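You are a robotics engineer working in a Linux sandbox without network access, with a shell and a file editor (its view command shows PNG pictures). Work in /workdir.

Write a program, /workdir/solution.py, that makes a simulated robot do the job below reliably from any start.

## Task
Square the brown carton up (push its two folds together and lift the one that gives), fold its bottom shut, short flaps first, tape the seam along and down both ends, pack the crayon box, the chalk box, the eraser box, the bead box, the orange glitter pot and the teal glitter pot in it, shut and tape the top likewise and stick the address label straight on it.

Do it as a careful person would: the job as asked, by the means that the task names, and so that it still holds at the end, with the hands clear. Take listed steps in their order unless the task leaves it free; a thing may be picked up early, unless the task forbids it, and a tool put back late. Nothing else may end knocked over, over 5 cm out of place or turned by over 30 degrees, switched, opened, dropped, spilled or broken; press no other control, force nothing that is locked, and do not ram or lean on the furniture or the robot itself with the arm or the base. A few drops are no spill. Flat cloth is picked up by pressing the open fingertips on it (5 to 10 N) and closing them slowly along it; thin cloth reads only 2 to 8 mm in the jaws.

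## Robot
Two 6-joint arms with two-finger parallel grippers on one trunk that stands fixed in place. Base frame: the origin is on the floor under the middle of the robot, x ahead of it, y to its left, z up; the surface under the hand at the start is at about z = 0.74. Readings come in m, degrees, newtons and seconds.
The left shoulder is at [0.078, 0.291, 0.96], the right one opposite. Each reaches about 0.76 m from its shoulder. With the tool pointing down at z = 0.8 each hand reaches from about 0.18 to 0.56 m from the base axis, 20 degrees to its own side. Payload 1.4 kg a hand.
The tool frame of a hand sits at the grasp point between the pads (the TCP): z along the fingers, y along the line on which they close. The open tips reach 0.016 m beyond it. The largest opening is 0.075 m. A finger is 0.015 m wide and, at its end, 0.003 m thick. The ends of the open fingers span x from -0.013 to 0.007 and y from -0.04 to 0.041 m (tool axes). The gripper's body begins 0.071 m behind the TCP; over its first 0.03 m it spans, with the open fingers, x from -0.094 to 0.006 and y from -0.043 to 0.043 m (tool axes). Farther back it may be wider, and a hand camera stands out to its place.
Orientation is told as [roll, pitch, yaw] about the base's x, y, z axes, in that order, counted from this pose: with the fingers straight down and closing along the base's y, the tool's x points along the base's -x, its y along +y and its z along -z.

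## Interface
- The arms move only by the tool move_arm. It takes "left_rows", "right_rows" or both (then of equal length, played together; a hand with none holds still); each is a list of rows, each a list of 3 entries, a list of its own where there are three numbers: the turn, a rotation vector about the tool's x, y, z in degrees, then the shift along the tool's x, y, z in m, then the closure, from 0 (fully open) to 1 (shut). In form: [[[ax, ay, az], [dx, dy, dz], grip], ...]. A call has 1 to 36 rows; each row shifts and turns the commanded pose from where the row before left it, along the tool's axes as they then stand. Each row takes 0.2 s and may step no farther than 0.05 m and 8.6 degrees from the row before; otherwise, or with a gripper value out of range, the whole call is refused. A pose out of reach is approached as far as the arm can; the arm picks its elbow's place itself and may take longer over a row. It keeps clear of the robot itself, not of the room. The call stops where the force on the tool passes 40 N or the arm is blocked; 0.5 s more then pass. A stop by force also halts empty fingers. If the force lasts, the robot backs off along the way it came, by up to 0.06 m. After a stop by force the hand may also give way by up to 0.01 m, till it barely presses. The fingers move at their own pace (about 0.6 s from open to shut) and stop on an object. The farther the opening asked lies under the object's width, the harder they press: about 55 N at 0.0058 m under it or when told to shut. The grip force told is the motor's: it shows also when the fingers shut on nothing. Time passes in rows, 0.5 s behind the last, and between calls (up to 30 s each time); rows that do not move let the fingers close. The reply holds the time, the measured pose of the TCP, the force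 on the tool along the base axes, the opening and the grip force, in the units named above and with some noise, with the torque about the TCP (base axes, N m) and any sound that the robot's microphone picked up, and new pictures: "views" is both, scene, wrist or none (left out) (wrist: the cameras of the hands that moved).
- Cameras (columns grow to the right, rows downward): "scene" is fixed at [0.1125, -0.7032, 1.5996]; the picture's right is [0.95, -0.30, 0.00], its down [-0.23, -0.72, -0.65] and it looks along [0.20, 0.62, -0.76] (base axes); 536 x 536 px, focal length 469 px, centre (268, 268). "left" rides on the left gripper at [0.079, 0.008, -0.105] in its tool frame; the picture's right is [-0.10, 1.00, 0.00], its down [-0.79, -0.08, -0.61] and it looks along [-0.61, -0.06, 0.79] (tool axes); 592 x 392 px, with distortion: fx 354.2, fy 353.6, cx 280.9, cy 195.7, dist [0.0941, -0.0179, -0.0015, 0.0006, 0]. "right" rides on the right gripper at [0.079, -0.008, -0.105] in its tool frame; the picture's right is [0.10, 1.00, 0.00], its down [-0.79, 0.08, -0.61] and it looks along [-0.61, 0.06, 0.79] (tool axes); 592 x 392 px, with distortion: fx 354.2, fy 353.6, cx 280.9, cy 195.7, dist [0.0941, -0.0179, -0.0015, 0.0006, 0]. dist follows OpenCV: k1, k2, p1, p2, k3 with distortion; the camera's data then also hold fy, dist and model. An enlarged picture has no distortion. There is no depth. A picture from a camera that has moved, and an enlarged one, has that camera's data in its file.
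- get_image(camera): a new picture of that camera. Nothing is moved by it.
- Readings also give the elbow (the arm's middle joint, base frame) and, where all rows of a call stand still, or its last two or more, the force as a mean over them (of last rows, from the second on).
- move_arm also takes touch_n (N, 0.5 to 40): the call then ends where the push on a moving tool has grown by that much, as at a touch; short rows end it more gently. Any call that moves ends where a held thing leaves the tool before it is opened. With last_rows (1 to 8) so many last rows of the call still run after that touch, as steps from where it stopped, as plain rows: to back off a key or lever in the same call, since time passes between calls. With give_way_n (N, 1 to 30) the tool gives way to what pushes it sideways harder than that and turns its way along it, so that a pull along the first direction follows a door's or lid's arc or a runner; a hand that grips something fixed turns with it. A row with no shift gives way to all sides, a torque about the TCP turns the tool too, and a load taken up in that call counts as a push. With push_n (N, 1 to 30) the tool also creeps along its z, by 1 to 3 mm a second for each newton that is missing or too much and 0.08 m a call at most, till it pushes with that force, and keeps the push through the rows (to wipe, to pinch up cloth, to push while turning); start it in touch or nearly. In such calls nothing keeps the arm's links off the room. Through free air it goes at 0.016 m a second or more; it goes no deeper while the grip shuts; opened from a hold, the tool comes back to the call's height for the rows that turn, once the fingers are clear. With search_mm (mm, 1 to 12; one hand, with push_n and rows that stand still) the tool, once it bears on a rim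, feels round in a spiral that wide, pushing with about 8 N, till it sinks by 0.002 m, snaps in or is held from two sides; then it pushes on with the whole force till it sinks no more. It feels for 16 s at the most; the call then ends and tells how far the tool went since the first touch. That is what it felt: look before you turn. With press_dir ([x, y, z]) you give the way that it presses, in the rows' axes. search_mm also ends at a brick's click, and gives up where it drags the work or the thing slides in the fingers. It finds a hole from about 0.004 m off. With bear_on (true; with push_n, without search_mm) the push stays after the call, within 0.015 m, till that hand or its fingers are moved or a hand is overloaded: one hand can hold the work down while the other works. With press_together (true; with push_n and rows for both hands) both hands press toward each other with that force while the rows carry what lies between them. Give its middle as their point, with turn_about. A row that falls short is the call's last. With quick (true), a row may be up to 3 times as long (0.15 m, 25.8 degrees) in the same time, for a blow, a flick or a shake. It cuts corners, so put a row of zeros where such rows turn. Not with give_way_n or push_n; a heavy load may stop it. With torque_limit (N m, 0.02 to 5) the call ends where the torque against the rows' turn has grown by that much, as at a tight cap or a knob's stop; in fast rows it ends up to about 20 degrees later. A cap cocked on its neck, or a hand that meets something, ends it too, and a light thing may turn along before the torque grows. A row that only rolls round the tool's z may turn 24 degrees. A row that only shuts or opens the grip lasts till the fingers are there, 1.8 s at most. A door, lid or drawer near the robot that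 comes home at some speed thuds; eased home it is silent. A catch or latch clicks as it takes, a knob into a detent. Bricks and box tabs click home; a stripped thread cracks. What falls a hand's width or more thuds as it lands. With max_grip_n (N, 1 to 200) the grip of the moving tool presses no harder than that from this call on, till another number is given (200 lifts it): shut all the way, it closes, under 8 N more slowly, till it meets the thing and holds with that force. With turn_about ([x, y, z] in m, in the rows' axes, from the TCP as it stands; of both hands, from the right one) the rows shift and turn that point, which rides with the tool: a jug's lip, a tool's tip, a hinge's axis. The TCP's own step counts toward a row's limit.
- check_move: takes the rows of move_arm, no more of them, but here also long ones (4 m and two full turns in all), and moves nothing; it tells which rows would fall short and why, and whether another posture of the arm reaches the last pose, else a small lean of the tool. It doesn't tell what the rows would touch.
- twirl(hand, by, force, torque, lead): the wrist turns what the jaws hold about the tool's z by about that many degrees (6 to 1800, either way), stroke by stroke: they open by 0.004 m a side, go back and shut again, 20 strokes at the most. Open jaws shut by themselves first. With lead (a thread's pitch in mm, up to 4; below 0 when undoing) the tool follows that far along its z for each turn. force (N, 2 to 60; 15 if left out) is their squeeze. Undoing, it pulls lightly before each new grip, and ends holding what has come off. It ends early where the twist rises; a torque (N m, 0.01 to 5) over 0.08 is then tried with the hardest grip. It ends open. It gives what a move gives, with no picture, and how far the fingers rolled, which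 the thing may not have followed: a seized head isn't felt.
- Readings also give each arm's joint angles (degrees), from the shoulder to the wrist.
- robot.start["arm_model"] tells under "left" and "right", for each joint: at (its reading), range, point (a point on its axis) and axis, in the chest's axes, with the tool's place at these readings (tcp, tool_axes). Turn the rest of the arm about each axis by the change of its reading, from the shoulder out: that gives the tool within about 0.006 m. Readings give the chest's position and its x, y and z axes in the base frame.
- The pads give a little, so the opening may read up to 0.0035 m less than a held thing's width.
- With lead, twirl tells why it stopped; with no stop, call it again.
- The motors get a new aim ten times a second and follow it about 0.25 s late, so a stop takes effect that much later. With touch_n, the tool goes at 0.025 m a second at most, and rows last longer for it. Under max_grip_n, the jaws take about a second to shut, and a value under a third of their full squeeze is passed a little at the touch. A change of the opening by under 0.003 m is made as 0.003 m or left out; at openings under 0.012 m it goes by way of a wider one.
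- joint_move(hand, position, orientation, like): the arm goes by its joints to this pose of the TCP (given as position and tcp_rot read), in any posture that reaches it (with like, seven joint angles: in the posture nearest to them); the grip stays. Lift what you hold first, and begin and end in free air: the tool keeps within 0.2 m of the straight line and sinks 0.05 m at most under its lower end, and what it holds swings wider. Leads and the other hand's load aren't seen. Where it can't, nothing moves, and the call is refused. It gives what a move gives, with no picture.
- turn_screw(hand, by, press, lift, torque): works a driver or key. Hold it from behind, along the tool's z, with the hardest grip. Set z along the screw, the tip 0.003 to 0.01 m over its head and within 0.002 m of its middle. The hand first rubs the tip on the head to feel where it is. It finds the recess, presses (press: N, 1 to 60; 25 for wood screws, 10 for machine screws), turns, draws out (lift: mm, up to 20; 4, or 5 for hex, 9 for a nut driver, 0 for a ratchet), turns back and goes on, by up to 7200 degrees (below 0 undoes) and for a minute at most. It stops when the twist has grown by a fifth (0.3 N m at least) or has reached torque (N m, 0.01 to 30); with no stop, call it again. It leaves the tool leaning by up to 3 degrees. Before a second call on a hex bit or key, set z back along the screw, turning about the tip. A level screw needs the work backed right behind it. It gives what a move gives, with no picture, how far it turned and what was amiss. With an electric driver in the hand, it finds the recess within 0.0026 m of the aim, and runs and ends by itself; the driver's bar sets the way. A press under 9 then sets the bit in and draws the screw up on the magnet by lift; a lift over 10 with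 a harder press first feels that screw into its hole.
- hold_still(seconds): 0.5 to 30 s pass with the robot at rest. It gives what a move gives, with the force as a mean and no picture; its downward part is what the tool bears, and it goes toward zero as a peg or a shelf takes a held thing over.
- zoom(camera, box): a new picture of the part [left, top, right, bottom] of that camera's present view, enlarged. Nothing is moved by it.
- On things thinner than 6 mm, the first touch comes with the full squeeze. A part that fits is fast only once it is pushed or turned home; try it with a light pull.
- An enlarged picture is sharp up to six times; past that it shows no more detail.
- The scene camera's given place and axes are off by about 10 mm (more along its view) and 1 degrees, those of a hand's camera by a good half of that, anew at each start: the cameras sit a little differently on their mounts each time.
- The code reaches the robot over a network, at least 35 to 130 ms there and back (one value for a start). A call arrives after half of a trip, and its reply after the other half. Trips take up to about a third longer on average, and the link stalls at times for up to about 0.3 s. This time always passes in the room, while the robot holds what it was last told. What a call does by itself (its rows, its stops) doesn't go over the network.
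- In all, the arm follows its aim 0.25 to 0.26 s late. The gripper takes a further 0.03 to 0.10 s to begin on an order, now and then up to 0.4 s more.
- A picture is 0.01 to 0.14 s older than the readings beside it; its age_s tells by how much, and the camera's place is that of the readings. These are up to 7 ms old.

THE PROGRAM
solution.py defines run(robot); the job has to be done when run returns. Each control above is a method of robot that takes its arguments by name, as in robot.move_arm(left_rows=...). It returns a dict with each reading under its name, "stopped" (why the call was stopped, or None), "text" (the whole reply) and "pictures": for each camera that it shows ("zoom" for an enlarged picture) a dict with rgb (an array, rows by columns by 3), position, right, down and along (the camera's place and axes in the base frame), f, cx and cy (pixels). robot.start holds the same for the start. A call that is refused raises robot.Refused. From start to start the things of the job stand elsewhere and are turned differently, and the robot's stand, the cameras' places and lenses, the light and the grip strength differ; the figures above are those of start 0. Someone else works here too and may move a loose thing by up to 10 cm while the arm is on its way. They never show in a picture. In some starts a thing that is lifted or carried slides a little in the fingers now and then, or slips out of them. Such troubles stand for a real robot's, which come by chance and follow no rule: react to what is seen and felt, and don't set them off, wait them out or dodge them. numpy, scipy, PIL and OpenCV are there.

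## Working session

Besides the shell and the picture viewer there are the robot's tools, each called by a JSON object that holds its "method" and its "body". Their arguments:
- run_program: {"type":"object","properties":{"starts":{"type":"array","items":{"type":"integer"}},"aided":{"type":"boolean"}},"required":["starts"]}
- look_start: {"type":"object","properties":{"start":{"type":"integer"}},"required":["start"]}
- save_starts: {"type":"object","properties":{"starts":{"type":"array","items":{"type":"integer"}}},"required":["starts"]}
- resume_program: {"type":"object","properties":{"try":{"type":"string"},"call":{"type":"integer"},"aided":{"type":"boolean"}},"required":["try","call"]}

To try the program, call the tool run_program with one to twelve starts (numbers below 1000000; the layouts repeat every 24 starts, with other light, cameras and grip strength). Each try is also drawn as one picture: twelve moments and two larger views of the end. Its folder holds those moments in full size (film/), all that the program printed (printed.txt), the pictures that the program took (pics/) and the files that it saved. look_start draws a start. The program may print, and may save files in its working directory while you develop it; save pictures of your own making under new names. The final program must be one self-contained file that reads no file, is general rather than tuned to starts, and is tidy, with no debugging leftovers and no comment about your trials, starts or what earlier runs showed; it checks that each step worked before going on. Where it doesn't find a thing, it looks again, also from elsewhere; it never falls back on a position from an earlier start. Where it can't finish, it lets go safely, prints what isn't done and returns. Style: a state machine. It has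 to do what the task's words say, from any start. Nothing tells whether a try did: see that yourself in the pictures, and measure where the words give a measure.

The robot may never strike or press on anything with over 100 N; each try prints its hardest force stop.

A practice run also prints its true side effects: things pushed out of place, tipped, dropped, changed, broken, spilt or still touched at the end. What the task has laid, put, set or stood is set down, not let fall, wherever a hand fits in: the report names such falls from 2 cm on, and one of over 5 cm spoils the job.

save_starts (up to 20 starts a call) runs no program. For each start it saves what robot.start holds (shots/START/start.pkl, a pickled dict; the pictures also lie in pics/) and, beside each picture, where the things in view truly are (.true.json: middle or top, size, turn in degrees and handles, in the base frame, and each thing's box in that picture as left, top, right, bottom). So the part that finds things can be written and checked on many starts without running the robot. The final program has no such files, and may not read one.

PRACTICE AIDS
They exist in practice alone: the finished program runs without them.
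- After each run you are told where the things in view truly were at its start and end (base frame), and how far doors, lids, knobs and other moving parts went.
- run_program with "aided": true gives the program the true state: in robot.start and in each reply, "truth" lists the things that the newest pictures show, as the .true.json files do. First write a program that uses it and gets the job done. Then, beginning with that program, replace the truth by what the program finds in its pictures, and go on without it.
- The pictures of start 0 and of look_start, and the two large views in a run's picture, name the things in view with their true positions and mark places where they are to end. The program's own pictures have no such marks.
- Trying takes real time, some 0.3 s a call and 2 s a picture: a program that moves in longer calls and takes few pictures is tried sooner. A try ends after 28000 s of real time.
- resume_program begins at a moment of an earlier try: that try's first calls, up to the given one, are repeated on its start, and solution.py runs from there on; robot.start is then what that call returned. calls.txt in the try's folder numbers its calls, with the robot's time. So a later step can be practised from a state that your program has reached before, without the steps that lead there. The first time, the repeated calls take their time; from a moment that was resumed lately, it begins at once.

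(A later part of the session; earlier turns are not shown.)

```bash
cd /workdir/dev && cat off.py | head -40; (time python3 t201.py 0 1 2 3 4 5 6 7 8 9 10 11 > ../tmp/l0.txt 2>&1) 2>/dev/null & cd /workdir/dev && python3 t201.py 12 13 14 15 16 17 18 19 20 21 22 23 > ../tmp/l1.txt 2>&1; wait; cat ../tmp/l0.txt ../tmp/l1.txt
```

```text
import sys,json,glob,pickle; sys.path.insert(0,'/workdir/tmp')
from lib import *
np.set_printoptions(precision=3, suppress=True, linewidth=200)
class FakeRobot:
    def __init__(s,n=12): s.start=pickle.load(open('/workdir/shots/%d/start.pkl'%n,'rb'))
def fake_body():
    b=Body(FakeRobot())
    for h,a in b.arms.items(): a.q=a.aim=a.angles(b.parks[h])
    return b
def truth(n):
    T={}
    for f in sorted(glob.glob('/workdir/shots/%d/pics/*.true.json'%n)):
        j=json.load(open(f))
        for t in (j['things'] if isinstance(j,dict) else j): T[t['name']]=t
    return T
def log(*a): print(*a)
def ints(v): return '(' + ','.join('%d' % round(x) for x in v) + ')'
import lib; lib.log=log
def why(b,h,poses,obstacles=(),width=None):
    out=[]
    for P in poses:
        q=b.arms[h].angles(P); m,r=b.arms[h].balls(q[None],width); s='j%s:%.0f'%(ints(q),room_in_joints(q))
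        if len(obstacles):
            d=np.array([distance_to(o,m[0])-r for o in obstacles]); k=np.unravel_index(d.argmin(),d.shape); s+=' o%d b%d %.0f'%(k[0],k[1],1000*d.min())
        out.append(s)
    print('   ',' | '.join(out))
lib.ints=ints; lib.dbg=lib.arms=lambda *a,**k: None
EDGE={0:.18,1:.25,2:.20,3:.26,4:.33,5:.31,6:.30,7:.29,8:.27,9:.26,10:.27,11:.34,12:.24,13:.20,14:.30,15:.31,16:.22,17:.38,18:.31,19:.19,20:.30,21:.30,22:.2,23:.21}
def work_spot_of(n):
    x=float(np.clip(.47,EDGE[n]+.125,max(EDGE[n]+.30,.45))); return x,-.05-.5*max(x-.47,0),-38
def flat_truth(T):
    if 'brown carton' in T: t=T['brown carton']; return level(*t['centre'][:2],TABLE,t['yaw'])@level(.0732,0,0,0)
    t=T['brown carton back wall']; return level(*t['centre'][:2],TABLE,heading(t['axis'])+90)@level(-.0765,0,0,0)
import zlib
def _unpack(o):
    if isinstance(o, dict): return {k: _unpack(v) for k, v in o.items()}
    if isinstance(o, list): return [_unpack(v) for v in o]
    if isinstance(o, tuple):
        if o[0] == '__nt__': return getattr(lib,o[1])(*_unpack(o[2]))
        if o[0] == '__t__': return tuple(_unpack(o[1]))
0 (287,183) (440,30) -20 (70, 1) (0, 38) (0, 30, 10) [14. 11.  6.] 1s
1 (47) (470,-50) -37 (-40, 1) (40, 30) (180, 40, 0) [16. 16. 16.] 1s
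2 (309,361,250,276,252,274,219,264,221,252,211,229,214) (510,30) -20 (80, 1) (0, 38) (0, 30, 10) [15. 13. 13.] 2s
3 (29) (470,-50) -37 (-40, 1) (40, 20) (180, 40, 0) [16. 16. 16.] 1s
4 (44) (470,-50) -37 (40, -1) (10, 38) (0, 30, 0) [24. 21. 20.] 1s
5 (152,209,204,138,125,148,125,112,111,117,96,106,100) (510,30) -20 (40, 1) (30, 20) (0, 20, 5) [14. 13. 11.] 9s
6 (187,207,165,143,123,153,122,123,115,130,118,110,104) (510,100) -20 (50, 1) (40, 20) (0, 20, 5) [13. 12. 11.] 8s
7 (98,152,159,140,141,150,166,125,127,152,133,111,116) (470,-50) -37 (-50, 1) (40, 38) (180, 40, 0) [13. 12. 12.] 8s
8 (41) (470,-50) -37 (20, -1) (40, 0) (0, 30, 0) [25. 22. 20.] 1s
9 (118,185,184,139,141,150,143,116,130,153,141,110,119) (510,100) -37 (-70, -1) (10, 30) (180, 10, 5) [14. 13. 11.] 6s
10 (100,153,170,149,150,153,157,133,113,153,112,122,113) (470,-50) -37 (-60, 1) (40, 38) (180, 40, 5) [18. 16. 13.] 8s
11 (15) (470,-50) -37 (-40, 1) (30, 10) (180, 40, 0) [16. 16. 16.] 1s
12 (187,212,155,156,113,159,111,123,109,124,103,104,96) (510,100) -20 (60, 1) (30, 20) (0, 20, 5) [15. 14. 11.] 7s
13 (54) (470,-50) -37 (30, -1) (10, 38) (0, 30, 0) [31. 23. 24.] 1s
14 (10) (470,-50) -37 (10, -1) (30, 0) (0, 30, 0) [21. 19. 19.] 1s
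15 (128,188,149,142,117,153,111,127,107,113,92,104,98) (510,30) -20 (40, 1) (20, 20) (0, 20, 5) [14. 13. 11.] 8s
16 (30) (470,-50) -37 (30, -1) (10, 38) (0, 30, 0) [31. 23. 24.] 1s
17 (45) (490,-60) -37 (-50, 1) (40, 30) (180, 40, 0) [13. 12. 11.] 1s
18 (133,220,143,162,118,164,116,127,115,130,113,110,101) (510,100) -20 (60, 1) (20, 30) (0, 20, 5) [15. 14. 11.] 7s
19 (187,201,158,140,113,150,111,121,107,117,96,103,96) (510,30) -20 (40, 1) (30, 20) (0, 20, 5) [14. 13. 11.] 7s
20 (28) (470,-50) -37 (-40, 1) (40, 20) (180, 40, 0) [16. 16. 16.] 1s
21 (212,217,183,178,115,161,121,125,108,117,96,103,97) (510,30) -20 (40, 1) (30, 20) (0, 20, 5) [14. 13. 11.] 7s
22 (46) (470,-50) -37 (20, -1) (40, 0) (0, 30, 0) [25. 22. 20.] 1s
23 (187,211,186,149,116,158,125,123,105,117,96,100,94) (510,100) -20 (50, 1) (30, 10) (0, 20, 5) [13. 12. 11.] 7s
```

```bash
cd /workdir/dev && python3 t210.py 152; cd ..; sed -n '/== label #899/,$p' runs/148_start216/log.txt | grep -v -E "drag|clamp|shove|bear" | cut -c1-170 | head -60; python3 - <<'E'
import sys; sys.path.insert(0,'/workdir/dev')
from off import *
for n in range(24):
    job=pickle.load(open('/workdir/tmp/job%d_label.pkl'%n,'rb'))
    f=job.eyes.places['feeder']; c=job.body.things['card']
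    print(n, ints(1000*f.p[:2]), round(f.yaw), 'edge',EDGE[n], end=' | ')
E
```

```text
152_start222 near ##########.......... | far ########............
== label #899 t1651 wall 2319
   #900 carton (447,-54,788) -38 th90 (90,90,90,90) o0.96 c1.92 s1.00 |  in (447,-58,748) 141.0
   #902 feeder (409,-485) -12 o0.99 c1.65 s1.00 err (3,4) 1
  label (211,191,202) (440,30) -37 (-60, -1) (10, 30) (180, 10, 0)
  attitudes (17,18,16,17,23,23) (-13,-73,-67) (-13,-73,-67)
  attitudes (22,22,22,22,22,22) (43,75,-50) (43,75,-50)
  slide 6 of 6 (20,79,-15,20,-79,-15) (135,135,135,135,135,135)
  #911 t1680 move_arm !! stopped in row 4 (left hand): the force on the tool passed its limit at 40 N (the readings are from after the stop); the commanded pose is now th
#911 t1680 trouble l (512,7,763) e(0,0,0) r(0,0,0) f(0,0,0) w0 F3 L(0,0,0) | r (413,-135,774) e(0,0,0) r(0,0,0) f(0,0,0) w0 F2 L(0,0,0)
   #912 trouble T(442,-59,787) -38  Kb:90 Fb:90 Lb:90 Kt:90 Ft:90 Lt:90 Kw:92 Lw:88 in (444,-60,748) 141.0
TROUBLE label stopped in row 4 (left hand): the force on the tool passed its limit at 40 N (the readings are from  @label:3215>slide_carton:3159>slide:1352>move:723>play:
== label #921 t1698 wall 2363
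   #922 carton (444,-56,788) -37 th90 (90,90,90,90) o0.97 c1.93 s1.00 |  in (444,-60,748) 141.0
   #924 feeder (409,-485) -12 o0.98 c1.66 s0.87 err (3,4) 1
  label (235,191,202) (440,30) -37 (-60, -1) (10, 30) (180, 10, 0)
  attitudes (18,21,23,23,23,23) (-13,-73,-67) (-13,-73,-67)
  attitudes (18,18,19,20,21,22) (43,75,-50) (43,75,-50)
  slide 6 of 6 (0,79,-15,0,-79,-15) (137,137,137,137,137,137)
   #937 carton (460,10,788) -35 th90 (90,90,90,90) o0.97 c1.89 s1.00 |  Kb:90 Fb:90 Kt:90 Ft:90 Lt:90 Rt:90 Kw:92 Rw:88 in (460,6,748) 143.0
== label #938 t1740 wall 2413
   #939 carton (460,10,788) -35 th90 (90,90,90,90) o0.96 c1.89 s1.00 |  Kb:90 Fb:90 Lb:90 Kt:90 Ft:90 Lt:90 Rt:90 Rw:88 in (460,6,748) 143.0
   #941 feeder (408,-486) -13 o0.98 c1.65 s0.88 err (2,3) 0
  label (119,191,202) (460,10) -35 (-80, -1) (10, 30) (180, 10, 10)
    label taken (-1,-2,103) yaw 6.8 tilt 33
== stick_label #949 t1768 wall 2445
    label laid (19,3,26) yaw -3.5 tilt 35
   #959 label (11,1,0) 8.0 o0.80 c1.29 s0.98
  attitude left (32,33,19) (16,-13,-98)
== smooth_label #970 t1817 wall 2519
   #971 carton (461,11,788) -36 th90 (90,90,90,90) o0.77 c1.58 s1.00 |  in (460,6,748) 143.0
   #972 label (6,-6,0) 4.0 o0.81 c1.25 s1.00
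  attitude left (22,16,22,22,22,22,22,19) (15,-85,-50)
  attitude right (30,35,28,35,32,35,32,35,28,42,32,39,32) (20,35,-91)
   stroke (-57,0,1)
   stroke (-59,-27,1)
   stroke (-70,39,2)
   #991 carton (459,10,788) -37 th90 (90,90,90,90) o0.75 c1.57 s1.00 |  in (459,6,748) 143.0
   #992 label (19,15,0) -13.0 o0.95 c1.60 s1.00
    label smoothed (-18,-17,-2) yaw -13.3 tilt 0
== return_gun #993 t1870 wall 2603
   #994 carton (459,10,788) -36 th90 (90,90,90,90) o0.75 c1.56 s1.00 |  in (459,6,748) 143.0
   #998 gun (254,-634) 21 o0.88 c1.57 s0.54 err (4,5) 1
#1003 t1887 gun r (209,-670,746) e(0,-1,1) r(0,0,0) f(-1,-1,-5) w22 F6 L(10,9,-10)
   #1012 gun (344,-272) 10 o0.89 c1.59 s0.48 err (4,4) 1
== None #1013 t1906 wall 2641
end #1013 t1906 wall 2641 ['stick the label on']
0 (406,-489) -13 edge 0.18 | 1 (484,-483) 4 edge 0.25 | 2 (281,-347) 9 edge 0.2 | 3 (546,-380) 25 edge 0.26 | 4 (372,-466) 19 edge 0.33 | 5 (466,-358) 16 edge 0.31 | 6 (375,-375) 0 edge 0.3 | 7 (458,-418) 20 edge 0.29 | 8 (516,-416) -10 edge 0.27 | 9 (345,-392) -18 edge 0.26 | 10 (411,-507) 12 edge 0.27 | 11 (608,-517) 29 edge 0.34 | 12 (425,-325) 0 edge 0.24 | 13 (401,-456) 25 edge 0.2 | 14 (580,-406) 1 edge 0.3 | 15 (467,-446) -20 edge 0.31 | 16 (312,-519) 8 edge 0.22 | 17 (518,-378) 25 edge 0.38 | 18 (447,-364) -32 edge 0.31 | 19 (435,-432) -14 edge 0.19 | 20 (550,-353) 16 edge 0.3 | 21 (440,-421) -4 edge 0.3 | 22 (481,-508) -23 edge 0.2 | 23 (438,-362) 9 edge 0.21 | 
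```

```bash
cd /workdir && d=runs/148_start216 && ls $d/s09[4-9]*label* | xargs -n1 basename | tr '\n' ' '; python3 dev/mont.py tmp/m.png 3 .7 $(ls $d/s09[4-9]*label_*)
```

```text
s0949_label_taken.jpg s0958_label_laid.jpg s0959_label_fit.jpg s0971_smooth_label0.jpg s0972_label_fit.jpg s0991_smooth_label0.jpg s0992_label_fit.jpg s0993_label_smoothed.jpg 
```

View /workdir/tmp/m.png

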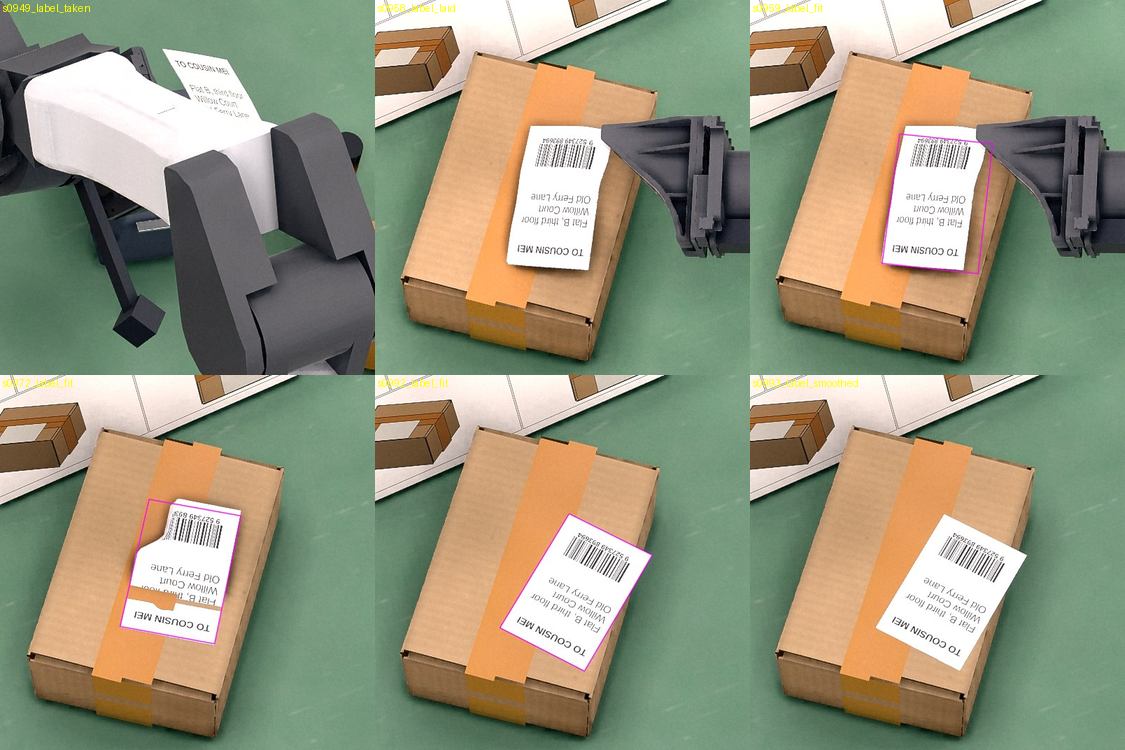

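```bash
cd /workdir/dev && cat > t220.py <<'E'
from off import *
import lib,sys,time
for n in map(int,sys.argv[1:]):
    job=pickle.load(open('/workdir/tmp/job%d_label.pkl'%n,'rb')); body=job.body; t=time.time()
    lib.log=lambda *a: None
    label=job.eyes.places['feeder'].shifted(.075*Z)
    res=[]
    old=Labelling.plan
    def plan(self,picks,carton,extra):
        p=old(self,picks,carton,extra); res.append((p,picks.get(p[2]))); return p
    Labelling.plan=plan
    spots=[standing(x,y,yaw,upper=SHUT,lower=SHUT) for x in (.40,.45,.50) for y in (-.05,.03,.11) for yaw in (-80,-60,-37,-20,0,20)]
    spots=[c for c in spots if c.pose.p[0]-EDGE[n]>.11 and gap(c.hull,[body.things['card']])>.03]
    Labelling(body,label,job.carton,spots); Labelling.plan=old
    res.sort(key=lambda r:r[0][0])
    print(n,len(spots),'%.0fs'%(time.time()-t))
    for p,k in res[:7]: print('   ',round(p[0]),ints(1000*p[1].pose.p[:2]),round(p[1].pose.yaw),p[2],round(k[0]),k[1],p[3])
E
python3 t220.py 0 9 5 > ../tmp/l0.txt & python3 t220.py 2 12 10 > ../tmp/l1.txt; wait; cat ../tmp/l0.txt ../tmp/l1.txt; sed -n '/^def slide(/,/^class Squaring/p' ../src/g1_square.py
```

```text
0 27 17s
    74 (400,110) 20 (20, 1) 11 (30, 10) (0, 30, 0)
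    77 (400,30) 20 (50, 1) 17 (30, 20) (0, 30, 0)
    77 (450,-50) 20 (40, 1) 17 (30, 20) (0, 30, 0)
    81 (400,-50) 20 (40, 1) 17 (30, 20) (0, 40, 0)
    82 (400,30) -80 (10, 1) 22 (40, 10) (180, 30, 0)
    82 (400,110) -80 (10, 1) 22 (40, 10) (180, 30, 0)
    83 (450,-50) 0 (60, 1) 19 (10, 30) (0, 40, 0)
9 54 23s
    89 (450,110) -80 (-60, -1) 17 (30, 20) (180, 30, 5)
    91 (500,110) -80 (-60, -1) 17 (30, 20) (180, 20, 5)
    107 (500,110) -37 (-70, -1) 19 (10, 30) (180, 10, 5)
    110 (400,-50) 20 (-50, -1) 29 (40, 20) (0, 40, 5)
    111 (500,30) 0 (70, 1) 51 (40, 38) (0, 30, 0)
    113 (450,-50) 20 (-50, -1) 29 (40, 20) (0, 40, 5)
    114 (500,30) -80 (-60, -1) 17 (30, 20) (180, 20, 10)
5 36 24s
    69 (500,30) 20 (10, 1) 9 (30, 0) (0, 30, 0)
    69 (500,110) 20 (10, 1) 9 (30, 0) (0, 30, 0)
    69 (450,110) 20 (10, 1) 9 (30, 0) (0, 30, 0)
    72 (450,30) -80 (10, 1) 9 (30, 0) (180, 30, 0)
    73 (500,-50) 20 (20, 1) 13 (30, 10) (0, 30, 0)
    73 (450,30) 20 (10, 1) 9 (30, 0) (0, 40, 0)
    77 (450,-50) 20 (40, 1) 17 (30, 20) (0, 30, 0)
2 54 6s
    188 (500,110) 0 (80, 1) 120 (0, 38) (0, 30, 5)
    190 (450,110) 0 (80, 1) 120 (0, 38) (0, 30, 5)
    204 (500,110) -80 (80, 1) 120 (0, 38) (0, 10, 0)
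    205 (400,30) 0 (80, 1) 120 (0, 38) (0, 30, 5)
    210 (400,110) 0 (80, 1) 120 (0, 38) (0, 30, 10)
    210 (500,-50) -20 (80, 1) 120 (0, 38) (0, 30, 10)
    211 (500,30) -20 (80, 1) 120 (0, 38) (0, 30, 10)
12 54 27s
    77 (400,110) 20 (60, 1) 17 (30, 20) (0, 30, 0)
    77 (450,110) 20 (60, 1) 17 (30, 20) (0, 30, 0)
    77 (500,-50) 0 (60, 1) 17 (30, 20) (0, 30, 0)
    77 (500,30) 0 (60, 1) 17 (30, 20) (0, 30, 0)
    77 (500,110) 20 (60, 1) 17 (30, 20) (0, 30, 0)
    78 (400,30) 20 (50, 1) 18 (30, 20) (0, 30, 0)
    78 (450,30) 20 (50, 1) 18 (30, 20) (0, 30, 0)
10 54 33s
    70 (400,-50) -80 (0, 1) 10 (30, 0) (180, 30, 0)
    70 (400,30) -80 (0, 1) 10 (30, 0) (180, 30, 0)
    70 (400,110) -80 (0, 1) 10 (30, 0) (180, 30, 0)
    70 (450,-50) -80 (0, 1) 10 (30, 0) (180, 30, 0)
    70 (450,30) -80 (0, 1) 10 (30, 0) (180, 30, 0)
    70 (450,110) -80 (0, 1) 10 (30, 0) (180, 30, 0)
    70 (500,30) -80 (0, 1) 10 (30, 0) (180, 30, 0)
def slide(body, way, shape, pairs):
    """Slide a thing through frames with a fingertip of each hand, at the best of these pairs of points, as far as the
    arms allow. The flat carton is pressed from above. The opened one is pressed from two sides, and best behind its
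    middle, or else its front edge digs in. Returns the frame that it has come to."""
    touched = [[TABLE_TOP, moved(shape, frame)] for frame in way]
    around = [Block(box.pose, box.half + .006) for box in body.surroundings]
    course = unit(way[-1].p - way[0].p) * (shape is not FLAT)
    plans = []
    for pair in pairs + [pair[::-1] for pair in pairs]:
        spots = np.array([frame @ np.array(pair) for frame in way])
        apart = (spots[:, 0] - spots[:, 1])[:, 1] > -.03
        lever = spots[0].mean(0) - way[0].p
        if apart[:2].all():
            rooms = [body.rooms(hand, spots[:, k], around, touched) for k, hand in enumerate(HANDS)]
            least = np.minimum.accumulate(np.where(apart, np.min([room.max(1) for room in rooms], 0), -9))
            count = int((least > 6).sum())
            liking = (.01 * least[count - 1] + .3 * min(spots[:max(count, 1), :, 0].min(), .34)
                      - 5 * max(lever @ course, -.02) - 4 * abs(np.cross(lever, course)[2]))
            plans.append((count + liking, count, pair, spots, rooms))
    for _, count, pair, spots, rooms in sorted(plans, key=lambda plan: -plan[0]):
        if count < 2:
            break
        pushes = np.array([[-Z if shape is FLAT else frame.R @ into_wall(point) for point in pair] for frame in way[:count]])
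        attitudes = [smoothest(rooms[k][:count], -25 * pushes[:, k] @ ATTITUDES[:, :, 2].T) for k in range(2)]
        poses = [[tip_at(spot, R) if shape is FLAT else touching(spot, R, push)
                  for spot, R, push in zip(spots[:, k], attitudes[k], pushes[:, k])] for k in range(2)]
        gaps = [body.clearance("left", body.left.angles(left)[None], [], body.right.angles(right), 0)[0]
                for left, right in zip(*poses)]
        count = int((np.minimum.accumulate(gaps) > .003).sum())
        if count < 2:
            continue
        log("  slide", count, "of", len(way), ints(1000 * way[0].local(spots[0]).ravel()), ints(1000 * np.array(gaps)))
        first, last = ([poses[k][n].shifted(-.016 * pushes[n, k]) for k in range(2)] for n in (0, count - 1))
        for hand, pose in zip(HANDS, first):
            body.approach(hand, pose.shifted(.015 * Z), 1, 0)
        body.move(*([first[k], poses[k][0]] for k in range(2)), speed=.04)
        if shape is FLAT:
            body.drag(poses[0][:count], poses[1][:count], 4)
        elif norm(np.cross(pair[1] - pair[0], into_wall(pair[0]))) > .01:
            body.shove(poses[0][:count], poses[1][:count], pushes[:count])
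        else:
            body.clamp(poses[0][:count], poses[1][:count], 9)
        body.move(*([(pose, FREE), pose.shifted(.02 * Z)] for pose in last), speed=.06)
        return way[count - 1]
    raise Trouble("the carton cannot be slid")


class Squaring:
```

```bash
cd /workdir && python3 - <<'E'
exec(open('dev/ed.py').read())
sub('g6_label','for pitch in (0, 10, 20, 30, 40) for twist in (0, 10, 20, 30, 38)], {}','for pitch in range(0, 71, 10) for twist in (0, 10, 20, 30, 38)], {}')
E
cat src/*.py > tmp/lib.py; cd dev; python3 t201.py 0 1 2 3 4 5 6 7 8 9 10 11 > ../tmp/l0.txt 2>&1 & python3 t201.py 12 13 14 15 16 17 18 19 20 21 22 23 > ../tmp/l1.txt 2>&1; wait; cat ../tmp/l0.txt ../tmp/l1.txt
```

```text
0 (53) (435,-50) -37 (-40, 1) (70, 0) (180, 40, 0) [16. 16. 16.] 1s
1 (37) (470,-50) -37 (-40, 1) (50, 20) (180, 40, 0) [16. 16. 16.] 1s
2 (309,361,250,276,252,274,219,264,221,252,211,229,214) (510,30) -20 (80, 1) (0, 38) (0, 30, 10) [15. 13. 13.] 3s
3 (29) (470,-50) -37 (-40, 1) (40, 20) (180, 40, 0) [16. 16. 16.] 1s
4 (44) (470,-50) -37 (40, -1) (10, 38) (0, 30, 0) [24. 21. 20.] 1s
5 (48) (470,-50) -37 (-40, 1) (60, 10) (180, 40, 0) [16. 16. 16.] 1s
6 (120,139,165,140,123,153,122,123,115,127,106,110,104) (510,100) -20 (50, 1) (40, 20) (0, 20, 5) [13. 12. 11.] 10s
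7 (49) (470,-50) -37 (-40, 1) (60, 20) (180, 40, 0) [16. 16. 16.] 1s
8 (26) (470,-50) -37 (10, -1) (50, 0) (0, 30, 0) [21. 19. 19.] 1s
9 (90,150,150,139,141,150,143,116,130,144,123,110,119) (470,-50) -37 (20, -1) (70, 0) (0, 30, 0) [25. 22. 20.] 9s
10 (57) (470,-50) -37 (-40, 1) (70, 10) (180, 40, 0) [16. 16. 16.] 1s
11 (15) (470,-50) -37 (-40, 1) (30, 10) (180, 40, 0) [16. 16. 16.] 1s
12 (50) (470,-50) -37 (10, -1) (70, 0) (0, 30, 0) [21. 19. 19.] 1s
13 (54) (470,-50) -37 (30, -1) (10, 38) (0, 30, 0) [31. 23. 24.] 1s
14 (10) (470,-50) -37 (10, -1) (30, 0) (0, 30, 0) [21. 19. 19.] 1s
15 (36) (470,-50) -37 (20, -1) (60, 0) (0, 30, 0) [25. 22. 20.] 1s
16 (30) (470,-50) -37 (30, -1) (10, 38) (0, 30, 0) [31. 23. 24.] 1s
17 (40) (490,-60) -37 (-40, 1) (50, 20) (180, 40, 0) [16. 16. 12.] 1s
18 (38) (470,-50) -37 (10, -1) (60, 0) (0, 30, 0) [21. 19. 19.] 1s
19 (40) (470,-50) -37 (10, -1) (60, 0) (0, 30, 0) [21. 19. 19.] 1s
20 (28) (470,-50) -37 (-40, 1) (40, 20) (180, 40, 0) [16. 16. 16.] 1s
21 (52) (470,-50) -37 (-40, 1) (60, 0) (180, 40, 0) [16. 16. 16.] 1s
22 (25) (470,-50) -37 (20, -1) (50, 0) (0, 30, 0) [25. 22. 20.] 1s
23 (51) (470,-50) -37 (-40, 1) (60, 10) (180, 40, 0) [16. 16. 16.] 1s
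```

```bash
cd /workdir && cat > dev/z2.py <<'E'
def experiment(job, body):
    drive(job, ('make_room',), 2)
    eyes = job.eyes; carton = job.carton = standing(*job.work.pose.p[:2], job.work.pose.yaw, upper=SHUT, lower=SHUT)
    body.travel("right", body.lookout("right", eyes.places["feeder"].shifted(.075 * Z).p, .25))
    eyes.confirm("feeder", "right")
    L = job.labelling = Labelling(body, eyes.places["feeder"].shifted(.075 * Z), carton, [])
    checkpoint()
    before, on, *drawn = L.way
    body.approach("right", before, closure(.03), 0)
    body.move(right=on, speed=.05); body.settle("right"); keep(body.look(L.label.p - .04 * X, .09), 'on'); keep(body.picture('right'), 'onw')
    with suppress(Trouble):
        body.move(right=[closure(.022), closure(.014), 1, 1, 1])
    keep(body.look(L.label.p - .04 * X, .09), 'shut'); keep(body.picture('right'), 'shutw'); arms('shut', ['right'])
    body.move(right=[1, *drawn], speed=.04); label_view(job, L, 'taken')
    L.bring(); label_view(job, L, 'laid')
E
bash dev/b.sh dev/z2.py
```

```text
(no output)
```

{"method": "run_program", "body": {"starts": [0,9,12,5,18,2], "aided": true}}

```text
start 0: the program ran to its end; ended at 220 s after 135 calls; force stops 1, the hardest at 52 N; side effects: none; picture: runs/153_start0/film.png
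truly, at the start (base frame, m): crayon box middle [0.272, 0.198, 0.75], turned -115.0 degrees; brown carton inside top [0.337, -0.084, 0.818], turned 14.0 degrees; chalk box middle [0.277, 0.436, 0.752], turned -82.0 degrees; eraser box middle [0.384, 0.414, 0.754], turned -60.0 degrees; bead box middle [0.553, 0.399, 0.755], turned 106.0 degrees; orange glitter pot middle [0.448, 0.275, 0.761], turned -117.0 degrees; teal glitter pot middle [0.443, 0.186, 0.761], turned -160.0 degrees; address label middle [0.406, -0.489, 0.815], turned -103.0 degrees; brown carton left wall middle [0.298, -0.053, 0.748], turned to 2.0 degrees (shut 90.0, open 0.0); brown carton left top flap middle [0.279, 0.024, 0.748], turned to 0.0 degrees (shut 90.0, open 0.0); brown carton left bottom flap middle [0.318, -0.13, 0.748], turned to 0.0 degrees (shut 90.0, open 0.0); brown carton front top flap middle [0.307, 0.036, 0.742], turned to 0.0 degrees (shut 90.0, open 0.0); brown carton front bottom flap middle [0.348, -0.127, 0.742], turned to 0.0 degrees (shut 90.0, open 0.0); brown carton back wall middle [0.473, -0.009, 0.751], turned to 178.0 degrees (shut 90.0, open 0.0); brown carton back top flap middle [0.452, 0.073, 0.751], turned to 0.0 degrees (shut 90.0, open 0.0); red tape gun middle [0.344, -0.275, 0.769], turned 9.0 degrees
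truly, at the end (base frame, m): brown carton middle [0.328, -0.046, 0.742], turned 14.0 degrees; crayon box middle [0.272, 0.198, 0.75], turned -115.0 degrees; brown carton inside top [0.337, -0.084, 0.818], turned 14.0 degrees; chalk box middle [0.277, 0.436, 0.752], turned -82.0 degrees; eraser box middle [0.384, 0.414, 0.754], turned -60.0 degrees; bead box middle [0.553, 0.399, 0.755], turned 106.0 degrees; orange glitter pot middle [0.448, 0.275, 0.761], turned -117.0 degrees; teal glitter pot middle [0.443, 0.186, 0.761], turned -160.0 degrees; address label middle [0.406, -0.49, 0.815], turned -103.0 degrees; brown carton back bottom flap middle [0.494, -0.09, 0.751], turned to 0.0 degrees (shut 90.0, open 0.0); brown carton front bottom flap middle [0.348, -0.127, 0.742], turned to 0.0 degrees (shut 90.0, open 0.0); brown carton right bottom flap middle [0.522, -0.079, 0.744], turned to -0.0 degrees (shut 90.0, open 0.0); brown carton left bottom flap middle [0.318, -0.13, 0.748], turned to 0.0 degrees (shut 90.0, open 0.0); brown carton back wall middle [0.473, -0.009, 0.751], turned to 178.0 degrees (shut 90.0, open 0.0); brown carton left wall middle [0.298, -0.053, 0.748], turned to 2.0 degrees (shut 90.0, open 0.0); brown carton back top flap middle [0.452, 0.073, 0.751], turned to 0.0 degrees (shut 90.0, open 0.0)
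truly, parts that move: brown carton left wall turns from 90 (shut) to 0 (open) degrees: 2 at the start, 2 to 2 on the way, 2 at the end; brown carton left top flap turns from 90 (shut) to 0 (open) degrees: 0 at the start, 0 to 0 on the way, 0 at the end; brown carton left bottom flap turns from 90 (shut) to 0 (open) degrees: 0 at the start, 0 to 0 on the way, 0 at the end; brown carton front top flap turns from 90 (shut) to 0 (open) degrees: 0 at the start, 0 to 0 on the way, 0 at the end; brown carton front bottom flap turns from 90 (shut) to 0 (open) degrees: 0 at the start, 0 to 0 on the way, 0 at the end; brown carton back wall turns from 90 (shut) to 0 (open) degrees: 178 at the start, 178 to 178 on the way, 178 at the end; brown carton back top flap turns from 90 (shut) to 0 (open) degrees: 0 at the start, 0 to 0 on the way, 0 at the end; brown carton back bottom flap turns from 90 (shut) to 0 (open) degrees: 0 at the start, 0 to 0 on the way, 0 at the end
state make_room todo 11

start 9: the program ran to its end; ended at 207 s after 135 calls; force stops 0; side effects: none; picture: runs/153_start9/film.png
truly, at the start (base frame, m): crayon box middle [0.312, 0.285, 0.75], turned -48.0 degrees; brown carton inside top [0.435, 0.182, 0.818], turned -114.0 degrees; chalk box middle [0.359, 0.392, 0.752], turned 163.0 degrees; eraser box middle [0.479, 0.35, 0.754], turned -1.0 degrees; bead box middle [0.451, 0.453, 0.755], turned 99.0 degrees; orange glitter pot middle [0.652, 0.13, 0.761], turned -167.0 degrees; teal glitter pot middle [0.654, 0.313, 0.761], turned -139.0 degrees; address label middle [0.345, -0.392, 0.815], turned -108.0 degrees; brown carton left bottom flap middle [0.41, 0.226, 0.748], turned to 0.0 degrees (shut 90.0, open 0.0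); brown carton front bottom flap middle [0.395, 0.2, 0.742], turned to 0.0 degrees (shut 90.0, open 0.0); brown carton right bottom flap middle [0.326, 0.033, 0.744], turned to -0.0 degrees (shut 90.0, open 0.0); brown carton back bottom flap middle [0.335, 0.062, 0.751], turned to 0.0 degrees (shut 90.0, open 0.0); brown carton right wall middle [0.399, 0.001, 0.744], turned to 2.0 degrees (shut 90.0, open 0.0); brown carton back wall middle [0.411, 0.029, 0.751], turned to 178.0 degrees (shut 90.0, open 0.0); brown carton left wall middle [0.483, 0.194, 0.748], turned to 2.0 degrees (shut 90.0, open 0.0); brown carton back top flap middle [0.488, -0.005, 0.751], turned to 0.0 degrees (shut 90.0, open 0.0)
truly, at the end (base frame, m): brown carton middle [0.471, 0.166, 0.742], turned -114.0 degrees; crayon box middle [0.312, 0.285, 0.75], turned -48.0 degrees; brown carton inside top [0.435, 0.182, 0.818], turned -114.0 degrees; chalk box middle [0.359, 0.392, 0.752], turned 163.0 degrees; eraser box middle [0.479, 0.35, 0.754], turned -1.0 degrees; bead box middle [0.451, 0.453, 0.755], turned 99.0 degrees; orange glitter pot middle [0.652, 0.13, 0.761], turned -167.0 degrees; teal glitter pot middle [0.654, 0.313, 0.761], turned -139.0 degrees; address label middle [0.345, -0.392, 0.815], turned -108.0 degrees; brown carton right wall middle [0.399, 0.001, 0.744], turned to 2.0 degrees (shut 90.0, open 0.0); brown carton right top flap middle [0.473, -0.031, 0.744], turned to -0.0 degrees (shut 90.0, open 0.0); brown carton back wall middle [0.411, 0.029, 0.751], turned to 178.0 degrees (shut 90.0, open 0.0); brown carton back top flap middle [0.488, -0.005, 0.751], turned to 0.0 degrees (shut 90.0, open 0.0); brown carton back bottom flap middle [0.335, 0.062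, 0.751], turned to 0.0 degrees (shut 90.0, open 0.0); brown carton front top flap middle [0.548, 0.132, 0.742], turned to 0.0 degrees (shut 90.0, open 0.0); brown carton front bottom flap middle [0.395, 0.2, 0.742], turned to 0.0 degrees (shut 90.0, open 0.0)
truly, parts that move: brown carton left bottom flap turns from 90 (shut) to 0 (open) degrees: 0 at the start, 0 to 0 on the way, 0 at the end; brown carton front bottom flap turns from 90 (shut) to 0 (open) degrees: 0 at the start, 0 to 0 on the way, 0 at the end; brown carton right bottom flap turns from 90 (shut) to 0 (open) degrees: -0 at the start, -0 to -0 on the way, -0 at the end; brown carton back bottom flap turns from 90 (shut) to 0 (open) degrees: 0 at the start, 0 to 0 on the way, 0 at the end; brown carton right wall turns from 90 (shut) to 0 (open) degrees: 2 at the start, 2 to 2 on the way, 2 at the end; brown carton back wall turns from 90 (shut) to 0 (open) degrees: 178 at the start, 178 to 178 on the way, 178 at the end; brown carton left wall turns from 90 (shut) to 0 (open) degrees: 2 at the start, 2 to 2 on the way, 2 at the end; brown carton back top flap turns from 90 (shut) to 0 (open) degrees: 0 at the start, 0 to 0 on the way, 0 at the end
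state make_room todo 11

start 12: the program ran to its end; ended at 181 s after 115 calls; force stops 1, the hardest at 45 N; side effects: mailing label is still touched; picture: runs/153_start12/film.png
truly, at the start (base frame, m): brown carton middle [0.397, 0.204, 0.742], turned -90.0 degrees; crayon box middle [0.587, 0.189, 0.75], turned 38.0 degrees; brown carton inside top [0.357, 0.204, 0.818], turned -90.0 degrees; chalk box middle [0.353, 0.5, 0.752], turned 122.0 degrees; eraser box middle [0.683, 0.383, 0.754], turned 34.0 degrees; bead box middle [0.46, 0.548, 0.755], turned -141.0 degrees; orange glitter pot middle [0.454, 0.361, 0.761], turned 73.0 degrees; teal glitter pot middle [0.462, 0.461, 0.761], turned 142.0 degrees; address label middle [0.425, -0.325, 0.815], turned -90.0 degrees; brown carton back bottom flap middle [0.314, 0.054, 0.751], turned to 0.0 degrees (shut 90.0, open 0.0); brown carton back wall middle [0.398, 0.054, 0.751], turned to 178.0 degrees (shut 90.0, open 0.0); brown carton front bottom flap middle [0.313, 0.204, 0.742], turned to 0.0 degrees (shut 90.0, open 0.0); brown carton back top flap middle [0.482, 0.055, 0.751], turned to 0.0 degrees (shut 90.0, open 0.0); brown carton left bottom flap middle [0.317, 0.234, 0.748], turned to 0.0 degrees (shut 90.0, open 0.0); brown carton left wall middle [0.397, 0.234, 0.748], turned to 2.0 degrees (shut 90.0, open 0.0); red tape gun middle [0.464, -0.186, 0.769], turned 2.0 degrees
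truly, at the end (base frame, m): brown carton middle [0.397, 0.204, 0.742], turned -90.0 degrees; crayon box middle [0.587, 0.189, 0.75], turned 38.0 degrees; brown carton inside top [0.357, 0.204, 0.818], turned -90.0 degrees; chalk box middle [0.353, 0.5, 0.752], turned 122.0 degrees; eraser box middle [0.683, 0.383, 0.754], turned 34.0 degrees; bead box middle [0.46, 0.548, 0.755], turned -141.0 degrees; orange glitter pot middle [0.454, 0.361, 0.761], turned 73.0 degrees; teal glitter pot middle [0.462, 0.461, 0.761], turned 142.0 degrees; address label middle [0.425, -0.325, 0.819], turned -90.0 degrees; label feeder middle [0.451, -0.325, 0.777], turned -90.0 degrees; red tape gun middle [0.302, -0.496, 0.769], turned 30.0 degrees; brown carton left bottom flap middle [0.317, 0.234, 0.748], turned to 0.0 degrees (shut 90.0, open 0.0); brown carton right bottom flap middle [0.318, 0.024, 0.744], turned to -0.0 degrees (shut 90.0, open 0.0); brown carton right wall middle [0.398, 0.024, 0.744], turned to 2.0 degrees (shut 90.0, open 0.0); brown carton left wall middle [0.397, 0.234, 0.748], turned to 2.0 degrees (shut 90.0, open 0.0); brown carton front bottom flap middle [0.313, 0.204, 0.742], turned to 0.0 degrees (shut 90.0, open 0.0)
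truly, parts that move: brown carton back bottom flap turns from 90 (shut) to 0 (open) degrees: 0 at the start, 0 to 0 on the way, 0 at the end; brown carton back wall turns from 90 (shut) to 0 (open) degrees: 178 at the start, 178 to 178 on the way, 178 at the end; brown carton front bottom flap turns from 90 (shut) to 0 (open) degrees: 0 at the start, 0 to 0 on the way, 0 at the end; brown carton back top flap turns from 90 (shut) to 0 (open) degrees: 0 at the start, 0 to 0 on the way, 0 at the end; brown carton left bottom flap turns from 90 (shut) to 0 (open) degrees: 0 at the start, 0 to 0 on the way, 0 at the end; brown carton left wall turns from 90 (shut) to 0 (open) degrees: 2 at the start, 2 to 2 on the way, 2 at the end; brown carton left top flap turns from 90 (shut) to 0 (open) degrees: 0 at the start, 0 to 0 on the way, 0 at the end; brown carton front top flap turns from 90 (shut) to 0 (open) degrees: 0 at the start, 0 to 0 on the way, 0 at the end
failed: run_path>.Trouble: stopped in row 4 (right hand): the force on the tool passed its limit at 45 N (the readings are from

state make_room todo 11

start 5: the program ran to its end; ended at 195 s after 119 calls; force stops 1, the hardest at 44 N; side effects: mailing label feed is still touched; mailing label is still touched; picture: runs/153_start5/film.png
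truly, at the start (base frame, m): brown carton middle [0.463, 0.15, 0.742], turned -110.0 degrees; crayon box middle [0.489, 0.375, 0.75], turned 166.0 degrees; brown carton inside top [0.425, 0.164, 0.818], turned -110.0 degrees; chalk box middle [0.501, 0.574, 0.752], turned 168.0 degrees; eraser box middle [0.637, 0.462, 0.754], turned 22.0 degrees; bead box middle [0.387, 0.498, 0.755], turned 129.0 degrees; orange glitter pot middle [0.613, 0.331, 0.761], turned 131.0 degrees; teal glitter pot middle [0.723, 0.272, 0.761], turned 57.0 degrees; address label middle [0.466, -0.358, 0.815], turned -74.0 degrees; brown carton back bottom flap middle [0.333, 0.038, 0.751], turned to 0.0 degrees (shut 90.0, open 0.0); brown carton back wall middle [0.412, 0.009, 0.751], turned to 178.0 degrees (shut 90.0, open 0.0); brown carton front bottom flap middle [0.384, 0.179, 0.742], turned to 0.0 degrees (shut 90.0, open 0.0); brown carton left bottom flap middle [0.398, 0.206, 0.748], turned to 0.0 degrees (shut 90.0, open 0.0); brown carton back top flap middle [0.491, -0.019, 0.751], turned to 0.0 degrees (shut 90.0, open 0.0); brown carton left wall middle [0.473, 0.179, 0.748], turned to 2.0 degrees (shut 90.0, open 0.0); brown carton front top flap middle [0.541, 0.122, 0.742], turned to 0.0 degrees (shut 90.0, open 0.0)
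truly, at the end (base frame, m): brown carton middle [0.464, 0.152, 0.742], turned -109.0 degrees; crayon box middle [0.489, 0.375, 0.75], turned 166.0 degrees; brown carton inside top [0.426, 0.165, 0.818], turned -109.0 degrees; chalk box middle [0.501, 0.574, 0.752], turned 168.0 degrees; eraser box middle [0.637, 0.462, 0.754], turned 22.0 degrees; bead box middle [0.387, 0.498, 0.755], turned 129.0 degrees; orange glitter pot middle [0.613, 0.331, 0.761], turned 131.0 degrees; teal glitter pot middle [0.723, 0.272, 0.761], turned 57.0 degrees; address label middle [0.466, -0.358, 0.816], turned -74.0 degrees; label feeder middle [0.491, -0.351, 0.777], turned -74.0 degrees; red tape gun middle [0.367, -0.546, 0.769], turned 30.0 degrees; brown carton back top flap middle [0.495, -0.017, 0.751], turned to -0.2 degrees (shut 90.0, open 0.0); brown carton back wall middle [0.415, 0.01, 0.751], turned to 178.0 degrees (shut 90.0, open 0.0); brown carton back bottom flap middle [0.336, 0.037, 0.751], turned to 0.0 degrees (shut 90.0, open 0.0); brown carton left bottom flap middle [0.398, 0.206, 0.748], turned to 0.0 degrees (shut 90.0, open 0.0)
truly, parts that move: brown carton back bottom flap turns from 90 (shut) to 0 (open) degrees: 0 at the start, 0 to 0 on the way, 0 at the end; brown carton back wall turns from 90 (shut) to 0 (open) degrees: 178 at the start, 178 to 178 on the way, 178 at the end; brown carton front bottom flap turns from 90 (shut) to 0 (open) degrees: 0 at the start, 0 to 0 on the way, 0 at the end; brown carton left bottom flap turns from 90 (shut) to 0 (open) degrees: 0 at the start, 0 to 0 on the way, 0 at the end; brown carton back top flap turns from 90 (shut) to 0 (open) degrees: 0 at the start, -0.2 to 0 on the way, -0.2 at the end;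 brown carton left wall turns from 90 (shut) to 0 (open) degrees: 2 at the start, 2 to 2 on the way, 2 at the end; brown carton front top flap turns from 90 (shut) to 0 (open) degrees: 0 at the start, 0 to 0 on the way, 0 at the end; brown carton left top flap turns from 90 (shut) to 0 (open) degrees: 0 at the start, 0 to 0 on the way, 0 at the end
failed: run_path>.Trouble: stopped in row 2 (right hand): the force on the tool passed its limit at 44 N (the readings are from

state make_room todo 11

start 18: the program ran to its end; ended at 195 s after 133 calls; force stops 0; side effects: mailing label is still touched; picture: runs/153_start18/film.png
truly, at the start (base frame, m): brown carton middle [0.464, 0.15, 0.742], turned -8.0 degrees; crayon box middle [0.468, 0.338, 0.75], turned -11.0 degrees; brown carton inside top [0.458, 0.111, 0.818], turned -8.0 degrees; chalk box middle [0.468, 0.459, 0.752], turned -4.0 degrees; eraser box middle [0.6, 0.408, 0.754], turned 75.0 degrees; bead box middle [0.555, 0.532, 0.755], turned -163.0 degrees; orange glitter pot middle [0.695, 0.482, 0.761], turned -119.0 degrees; teal glitter pot middle [0.341, 0.496, 0.761], turned -155.0 degrees; address label middle [0.447, -0.364, 0.815], turned -122.0 degrees; brown carton left bottom flap middle [0.423, 0.075, 0.748], turned to 0.0 degrees (shut 90.0, open 0.0); brown carton front bottom flap middle [0.452, 0.067, 0.742], turned to 0.0 degrees (shut 90.0, open 0.0); brown carton left wall middle [0.434, 0.154, 0.748], turned to 2.0 degrees (shut 90.0, open 0.0); brown carton left top flap middle [0.445, 0.234, 0.748], turned to 0.0 degrees (shut 90.0, open 0.0); brown carton front top flap middle [0.476, 0.233, 0.742], turned to 0.0 degrees (shut 90.0, open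 0.0); brown carton back bottom flap middle [0.601, 0.046, 0.751], turned to 0.0 degrees (shut 90.0, open 0.0); brown carton back wall middle [0.612, 0.129, 0.751], turned to 178.0 degrees (shut 90.0, open 0.0)
truly, at the end (base frame, m): brown carton middle [0.464, 0.15, 0.742], turned -8.0 degrees; crayon box middle [0.468, 0.338, 0.75], turned -11.0 degrees; brown carton inside top [0.458, 0.111, 0.818], turned -8.0 degrees; chalk box middle [0.468, 0.459, 0.752], turned -4.0 degrees; eraser box middle [0.6, 0.408, 0.754], turned 75.0 degrees; bead box middle [0.555, 0.532, 0.755], turned -163.0 degrees; orange glitter pot middle [0.695, 0.482, 0.761], turned -119.0 degrees; teal glitter pot middle [0.341, 0.496, 0.761], turned -155.0 degrees; address label middle [0.449, -0.081, 0.848], turned -130.0 degrees; brown carton left bottom flap middle [0.423, 0.075, 0.748], turned to 0.0 degrees (shut 90.0, open 0.0); brown carton front bottom flap middle [0.452, 0.067, 0.742], turned to 0.0 degrees (shut 90.0, open 0.0); brown carton left wall middle [0.434, 0.154, 0.748], turned to 2.0 degrees (shut 90.0, open 0.0); brown carton back bottom flap middle [0.601, 0.046, 0.751], turned to 0.0 degrees (shut 90.0, open 0.0); brown carton right bottom flap middle [0.631, 0.046, 0.744], turned to -0.0 degrees (shut 90.0, open 0.0); brown carton back wall middle [0.612, 0.129, 0.751], turned to 178.0 degrees (shut 90.0, open 0.0); brown carton left top flap middle [0.445, 0.234, 0.748], turned to 0.0 degrees (shut 90.0, open 0.0)
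truly, parts that move: brown carton left bottom flap turns from 90 (shut) to 0 (open) degrees: 0 at the start, 0 to 0 on the way, 0 at the end; brown carton front bottom flap turns from 90 (shut) to 0 (open) degrees: 0 at the start, 0 to 0 on the way, 0 at the end; brown carton left wall turns from 90 (shut) to 0 (open) degrees: 2 at the start, 2 to 2 on the way, 2 at the end; brown carton left top flap turns from 90 (shut) to 0 (open) degrees: 0 at the start, 0 to 0 on the way, 0 at the end; brown carton front top flap turns from 90 (shut) to 0 (open) degrees: 0 at the start, 0 to 0 on the way, 0 at the end; brown carton back bottom flap turns from 90 (shut) to 0 (open) degrees: 0 at the start, 0 to 0 on the way, 0 at the end; brown carton back wall turns from 90 (shut) to 0 (open) degrees: 178 at the start, 178 to 178 on the way, 178 at the end; brown carton back top flap turns from 90 (shut) to 0 (open) degrees: 0 at the start, 0 to 0 on the way, 0 at the end
state make_room todo 11

start 2: the program ran to its end; ended at 190 s after 132 calls; force stops 0; side effects: mailing label is still touched; picture: runs/153_start2/film.png
truly, at the start (base frame, m): brown carton middle [0.333, 0.212, 0.742], turned -61.0 degrees; crayon box middle [0.295, 0.417, 0.75], turned -59.0 degrees; brown carton inside top [0.299, 0.193, 0.818], turned -61.0 degrees; chalk box middle [0.506, 0.414, 0.752], turned 155.0 degrees; eraser box middle [0.546, 0.533, 0.754], turned 162.0 degrees; bead box middle [0.392, 0.407, 0.755], turned -84.0 degrees; orange glitter pot middle [0.451, 0.524, 0.761], turned 104.0 degrees; teal glitter pot middle [0.529, 0.222, 0.761], turned -93.0 degrees; address label middle [0.281, -0.347, 0.815], turned -81.0 degrees; brown carton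 back bottom flap middle [0.332, 0.04, 0.751], turned to 0.0 degrees (shut 90.0, open 0.0); brown carton left top flap middle [0.389, 0.277, 0.748], turned to 0.0 degrees (shut 90.0, open 0.0); brown carton left wall middle [0.319, 0.238, 0.748], turned to 2.0 degrees (shut 90.0, open 0.0); brown carton front top flap middle [0.407, 0.252, 0.742], turned to 0.0 degrees (shut 90.0, open 0.0); brown carton back wall middle [0.405, 0.08, 0.751], turned to 178.0 degrees (shut 90.0, open 0.0); brown carton front bottom flap middle [0.26, 0.172, 0.742], turned to 0.0 degrees (shut 90.0, open 0.0); brown carton left bottom flap middle [0.249, 0.2, 0.748], turned to 0.0 degrees (shut 90.0, open 0.0)
truly, at the end (base frame, m): brown carton middle [0.333, 0.212, 0.742], turned -61.0 degrees; crayon box middle [0.295, 0.417, 0.75], turned -59.0 degrees; brown carton inside top [0.299, 0.193, 0.818], turned -61.0 degrees; chalk box middle [0.506, 0.414, 0.752], turned 155.0 degrees; eraser box middle [0.546, 0.533, 0.754], turned 162.0 degrees; bead box middle [0.392, 0.407, 0.755], turned -84.0 degrees; orange glitter pot middle [0.451, 0.524, 0.761], turned 104.0 degrees; teal glitter pot middle [0.529, 0.222, 0.761], turned -93.0 degrees; address label middle [0.454, -0.077, 0.847], turned -115.0 degrees; brown carton right bottom flap middle [0.35, 0.016, 0.744], turned to -0.0 degrees (shut 90.0, open 0.0); brown carton back bottom flap middle [0.332, 0.04, 0.751], turned to 0.0 degrees (shut 90.0, open 0.0); brown carton right wall middle [0.42, 0.054, 0.744], turned to 2.0 degrees (shut 90.0, open 0.0); brown carton back wall middle [0.405, 0.08, 0.751], turned to 178.0 degrees (shut 90.0, open 0.0); brown carton right top flap middle [0.49, 0.093, 0.744], turned to -0.0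 degrees (shut 90.0, open 0.0); brown carton back top flap middle [0.479, 0.121, 0.751], turned to 0.0 degrees (shut 90.0, open 0.0); label feeder middle [0.306, -0.343, 0.777], turned -81.0 degrees
truly, parts that move: brown carton back bottom flap turns from 90 (shut) to 0 (open) degrees: 0 at the start, 0 to 0 on the way, 0 at the end; brown carton left top flap turns from 90 (shut) to 0 (open) degrees: 0 at the start, 0 to 0 on the way, 0 at the end; brown carton left wall turns from 90 (shut) to 0 (open) degrees: 2 at the start, 2 to 2 on the way, 2 at the end; brown carton front top flap turns from 90 (shut) to 0 (open) degrees: 0 at the start, 0 to 0 on the way, 0 at the end; brown carton back wall turns from 90 (shut) to 0 (open) degrees: 178 at the start, 178 to 178 on the way, 178 at the end; brown carton front bottom flap turns from 90 (shut) to 0 (open) degrees: 0 at the start, 0 to 0 on the way, 0 at the end; brown carton left bottom flap turns from 90 (shut) to 0 (open) degrees: 0 at the start, 0 to 0 on the way, 0 at the end; brown carton back top flap turns from 90 (shut) to 0 (open) degrees: 0 at the start, 0 to 0 on the way, 0 at the end
state make_room todo 11
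```

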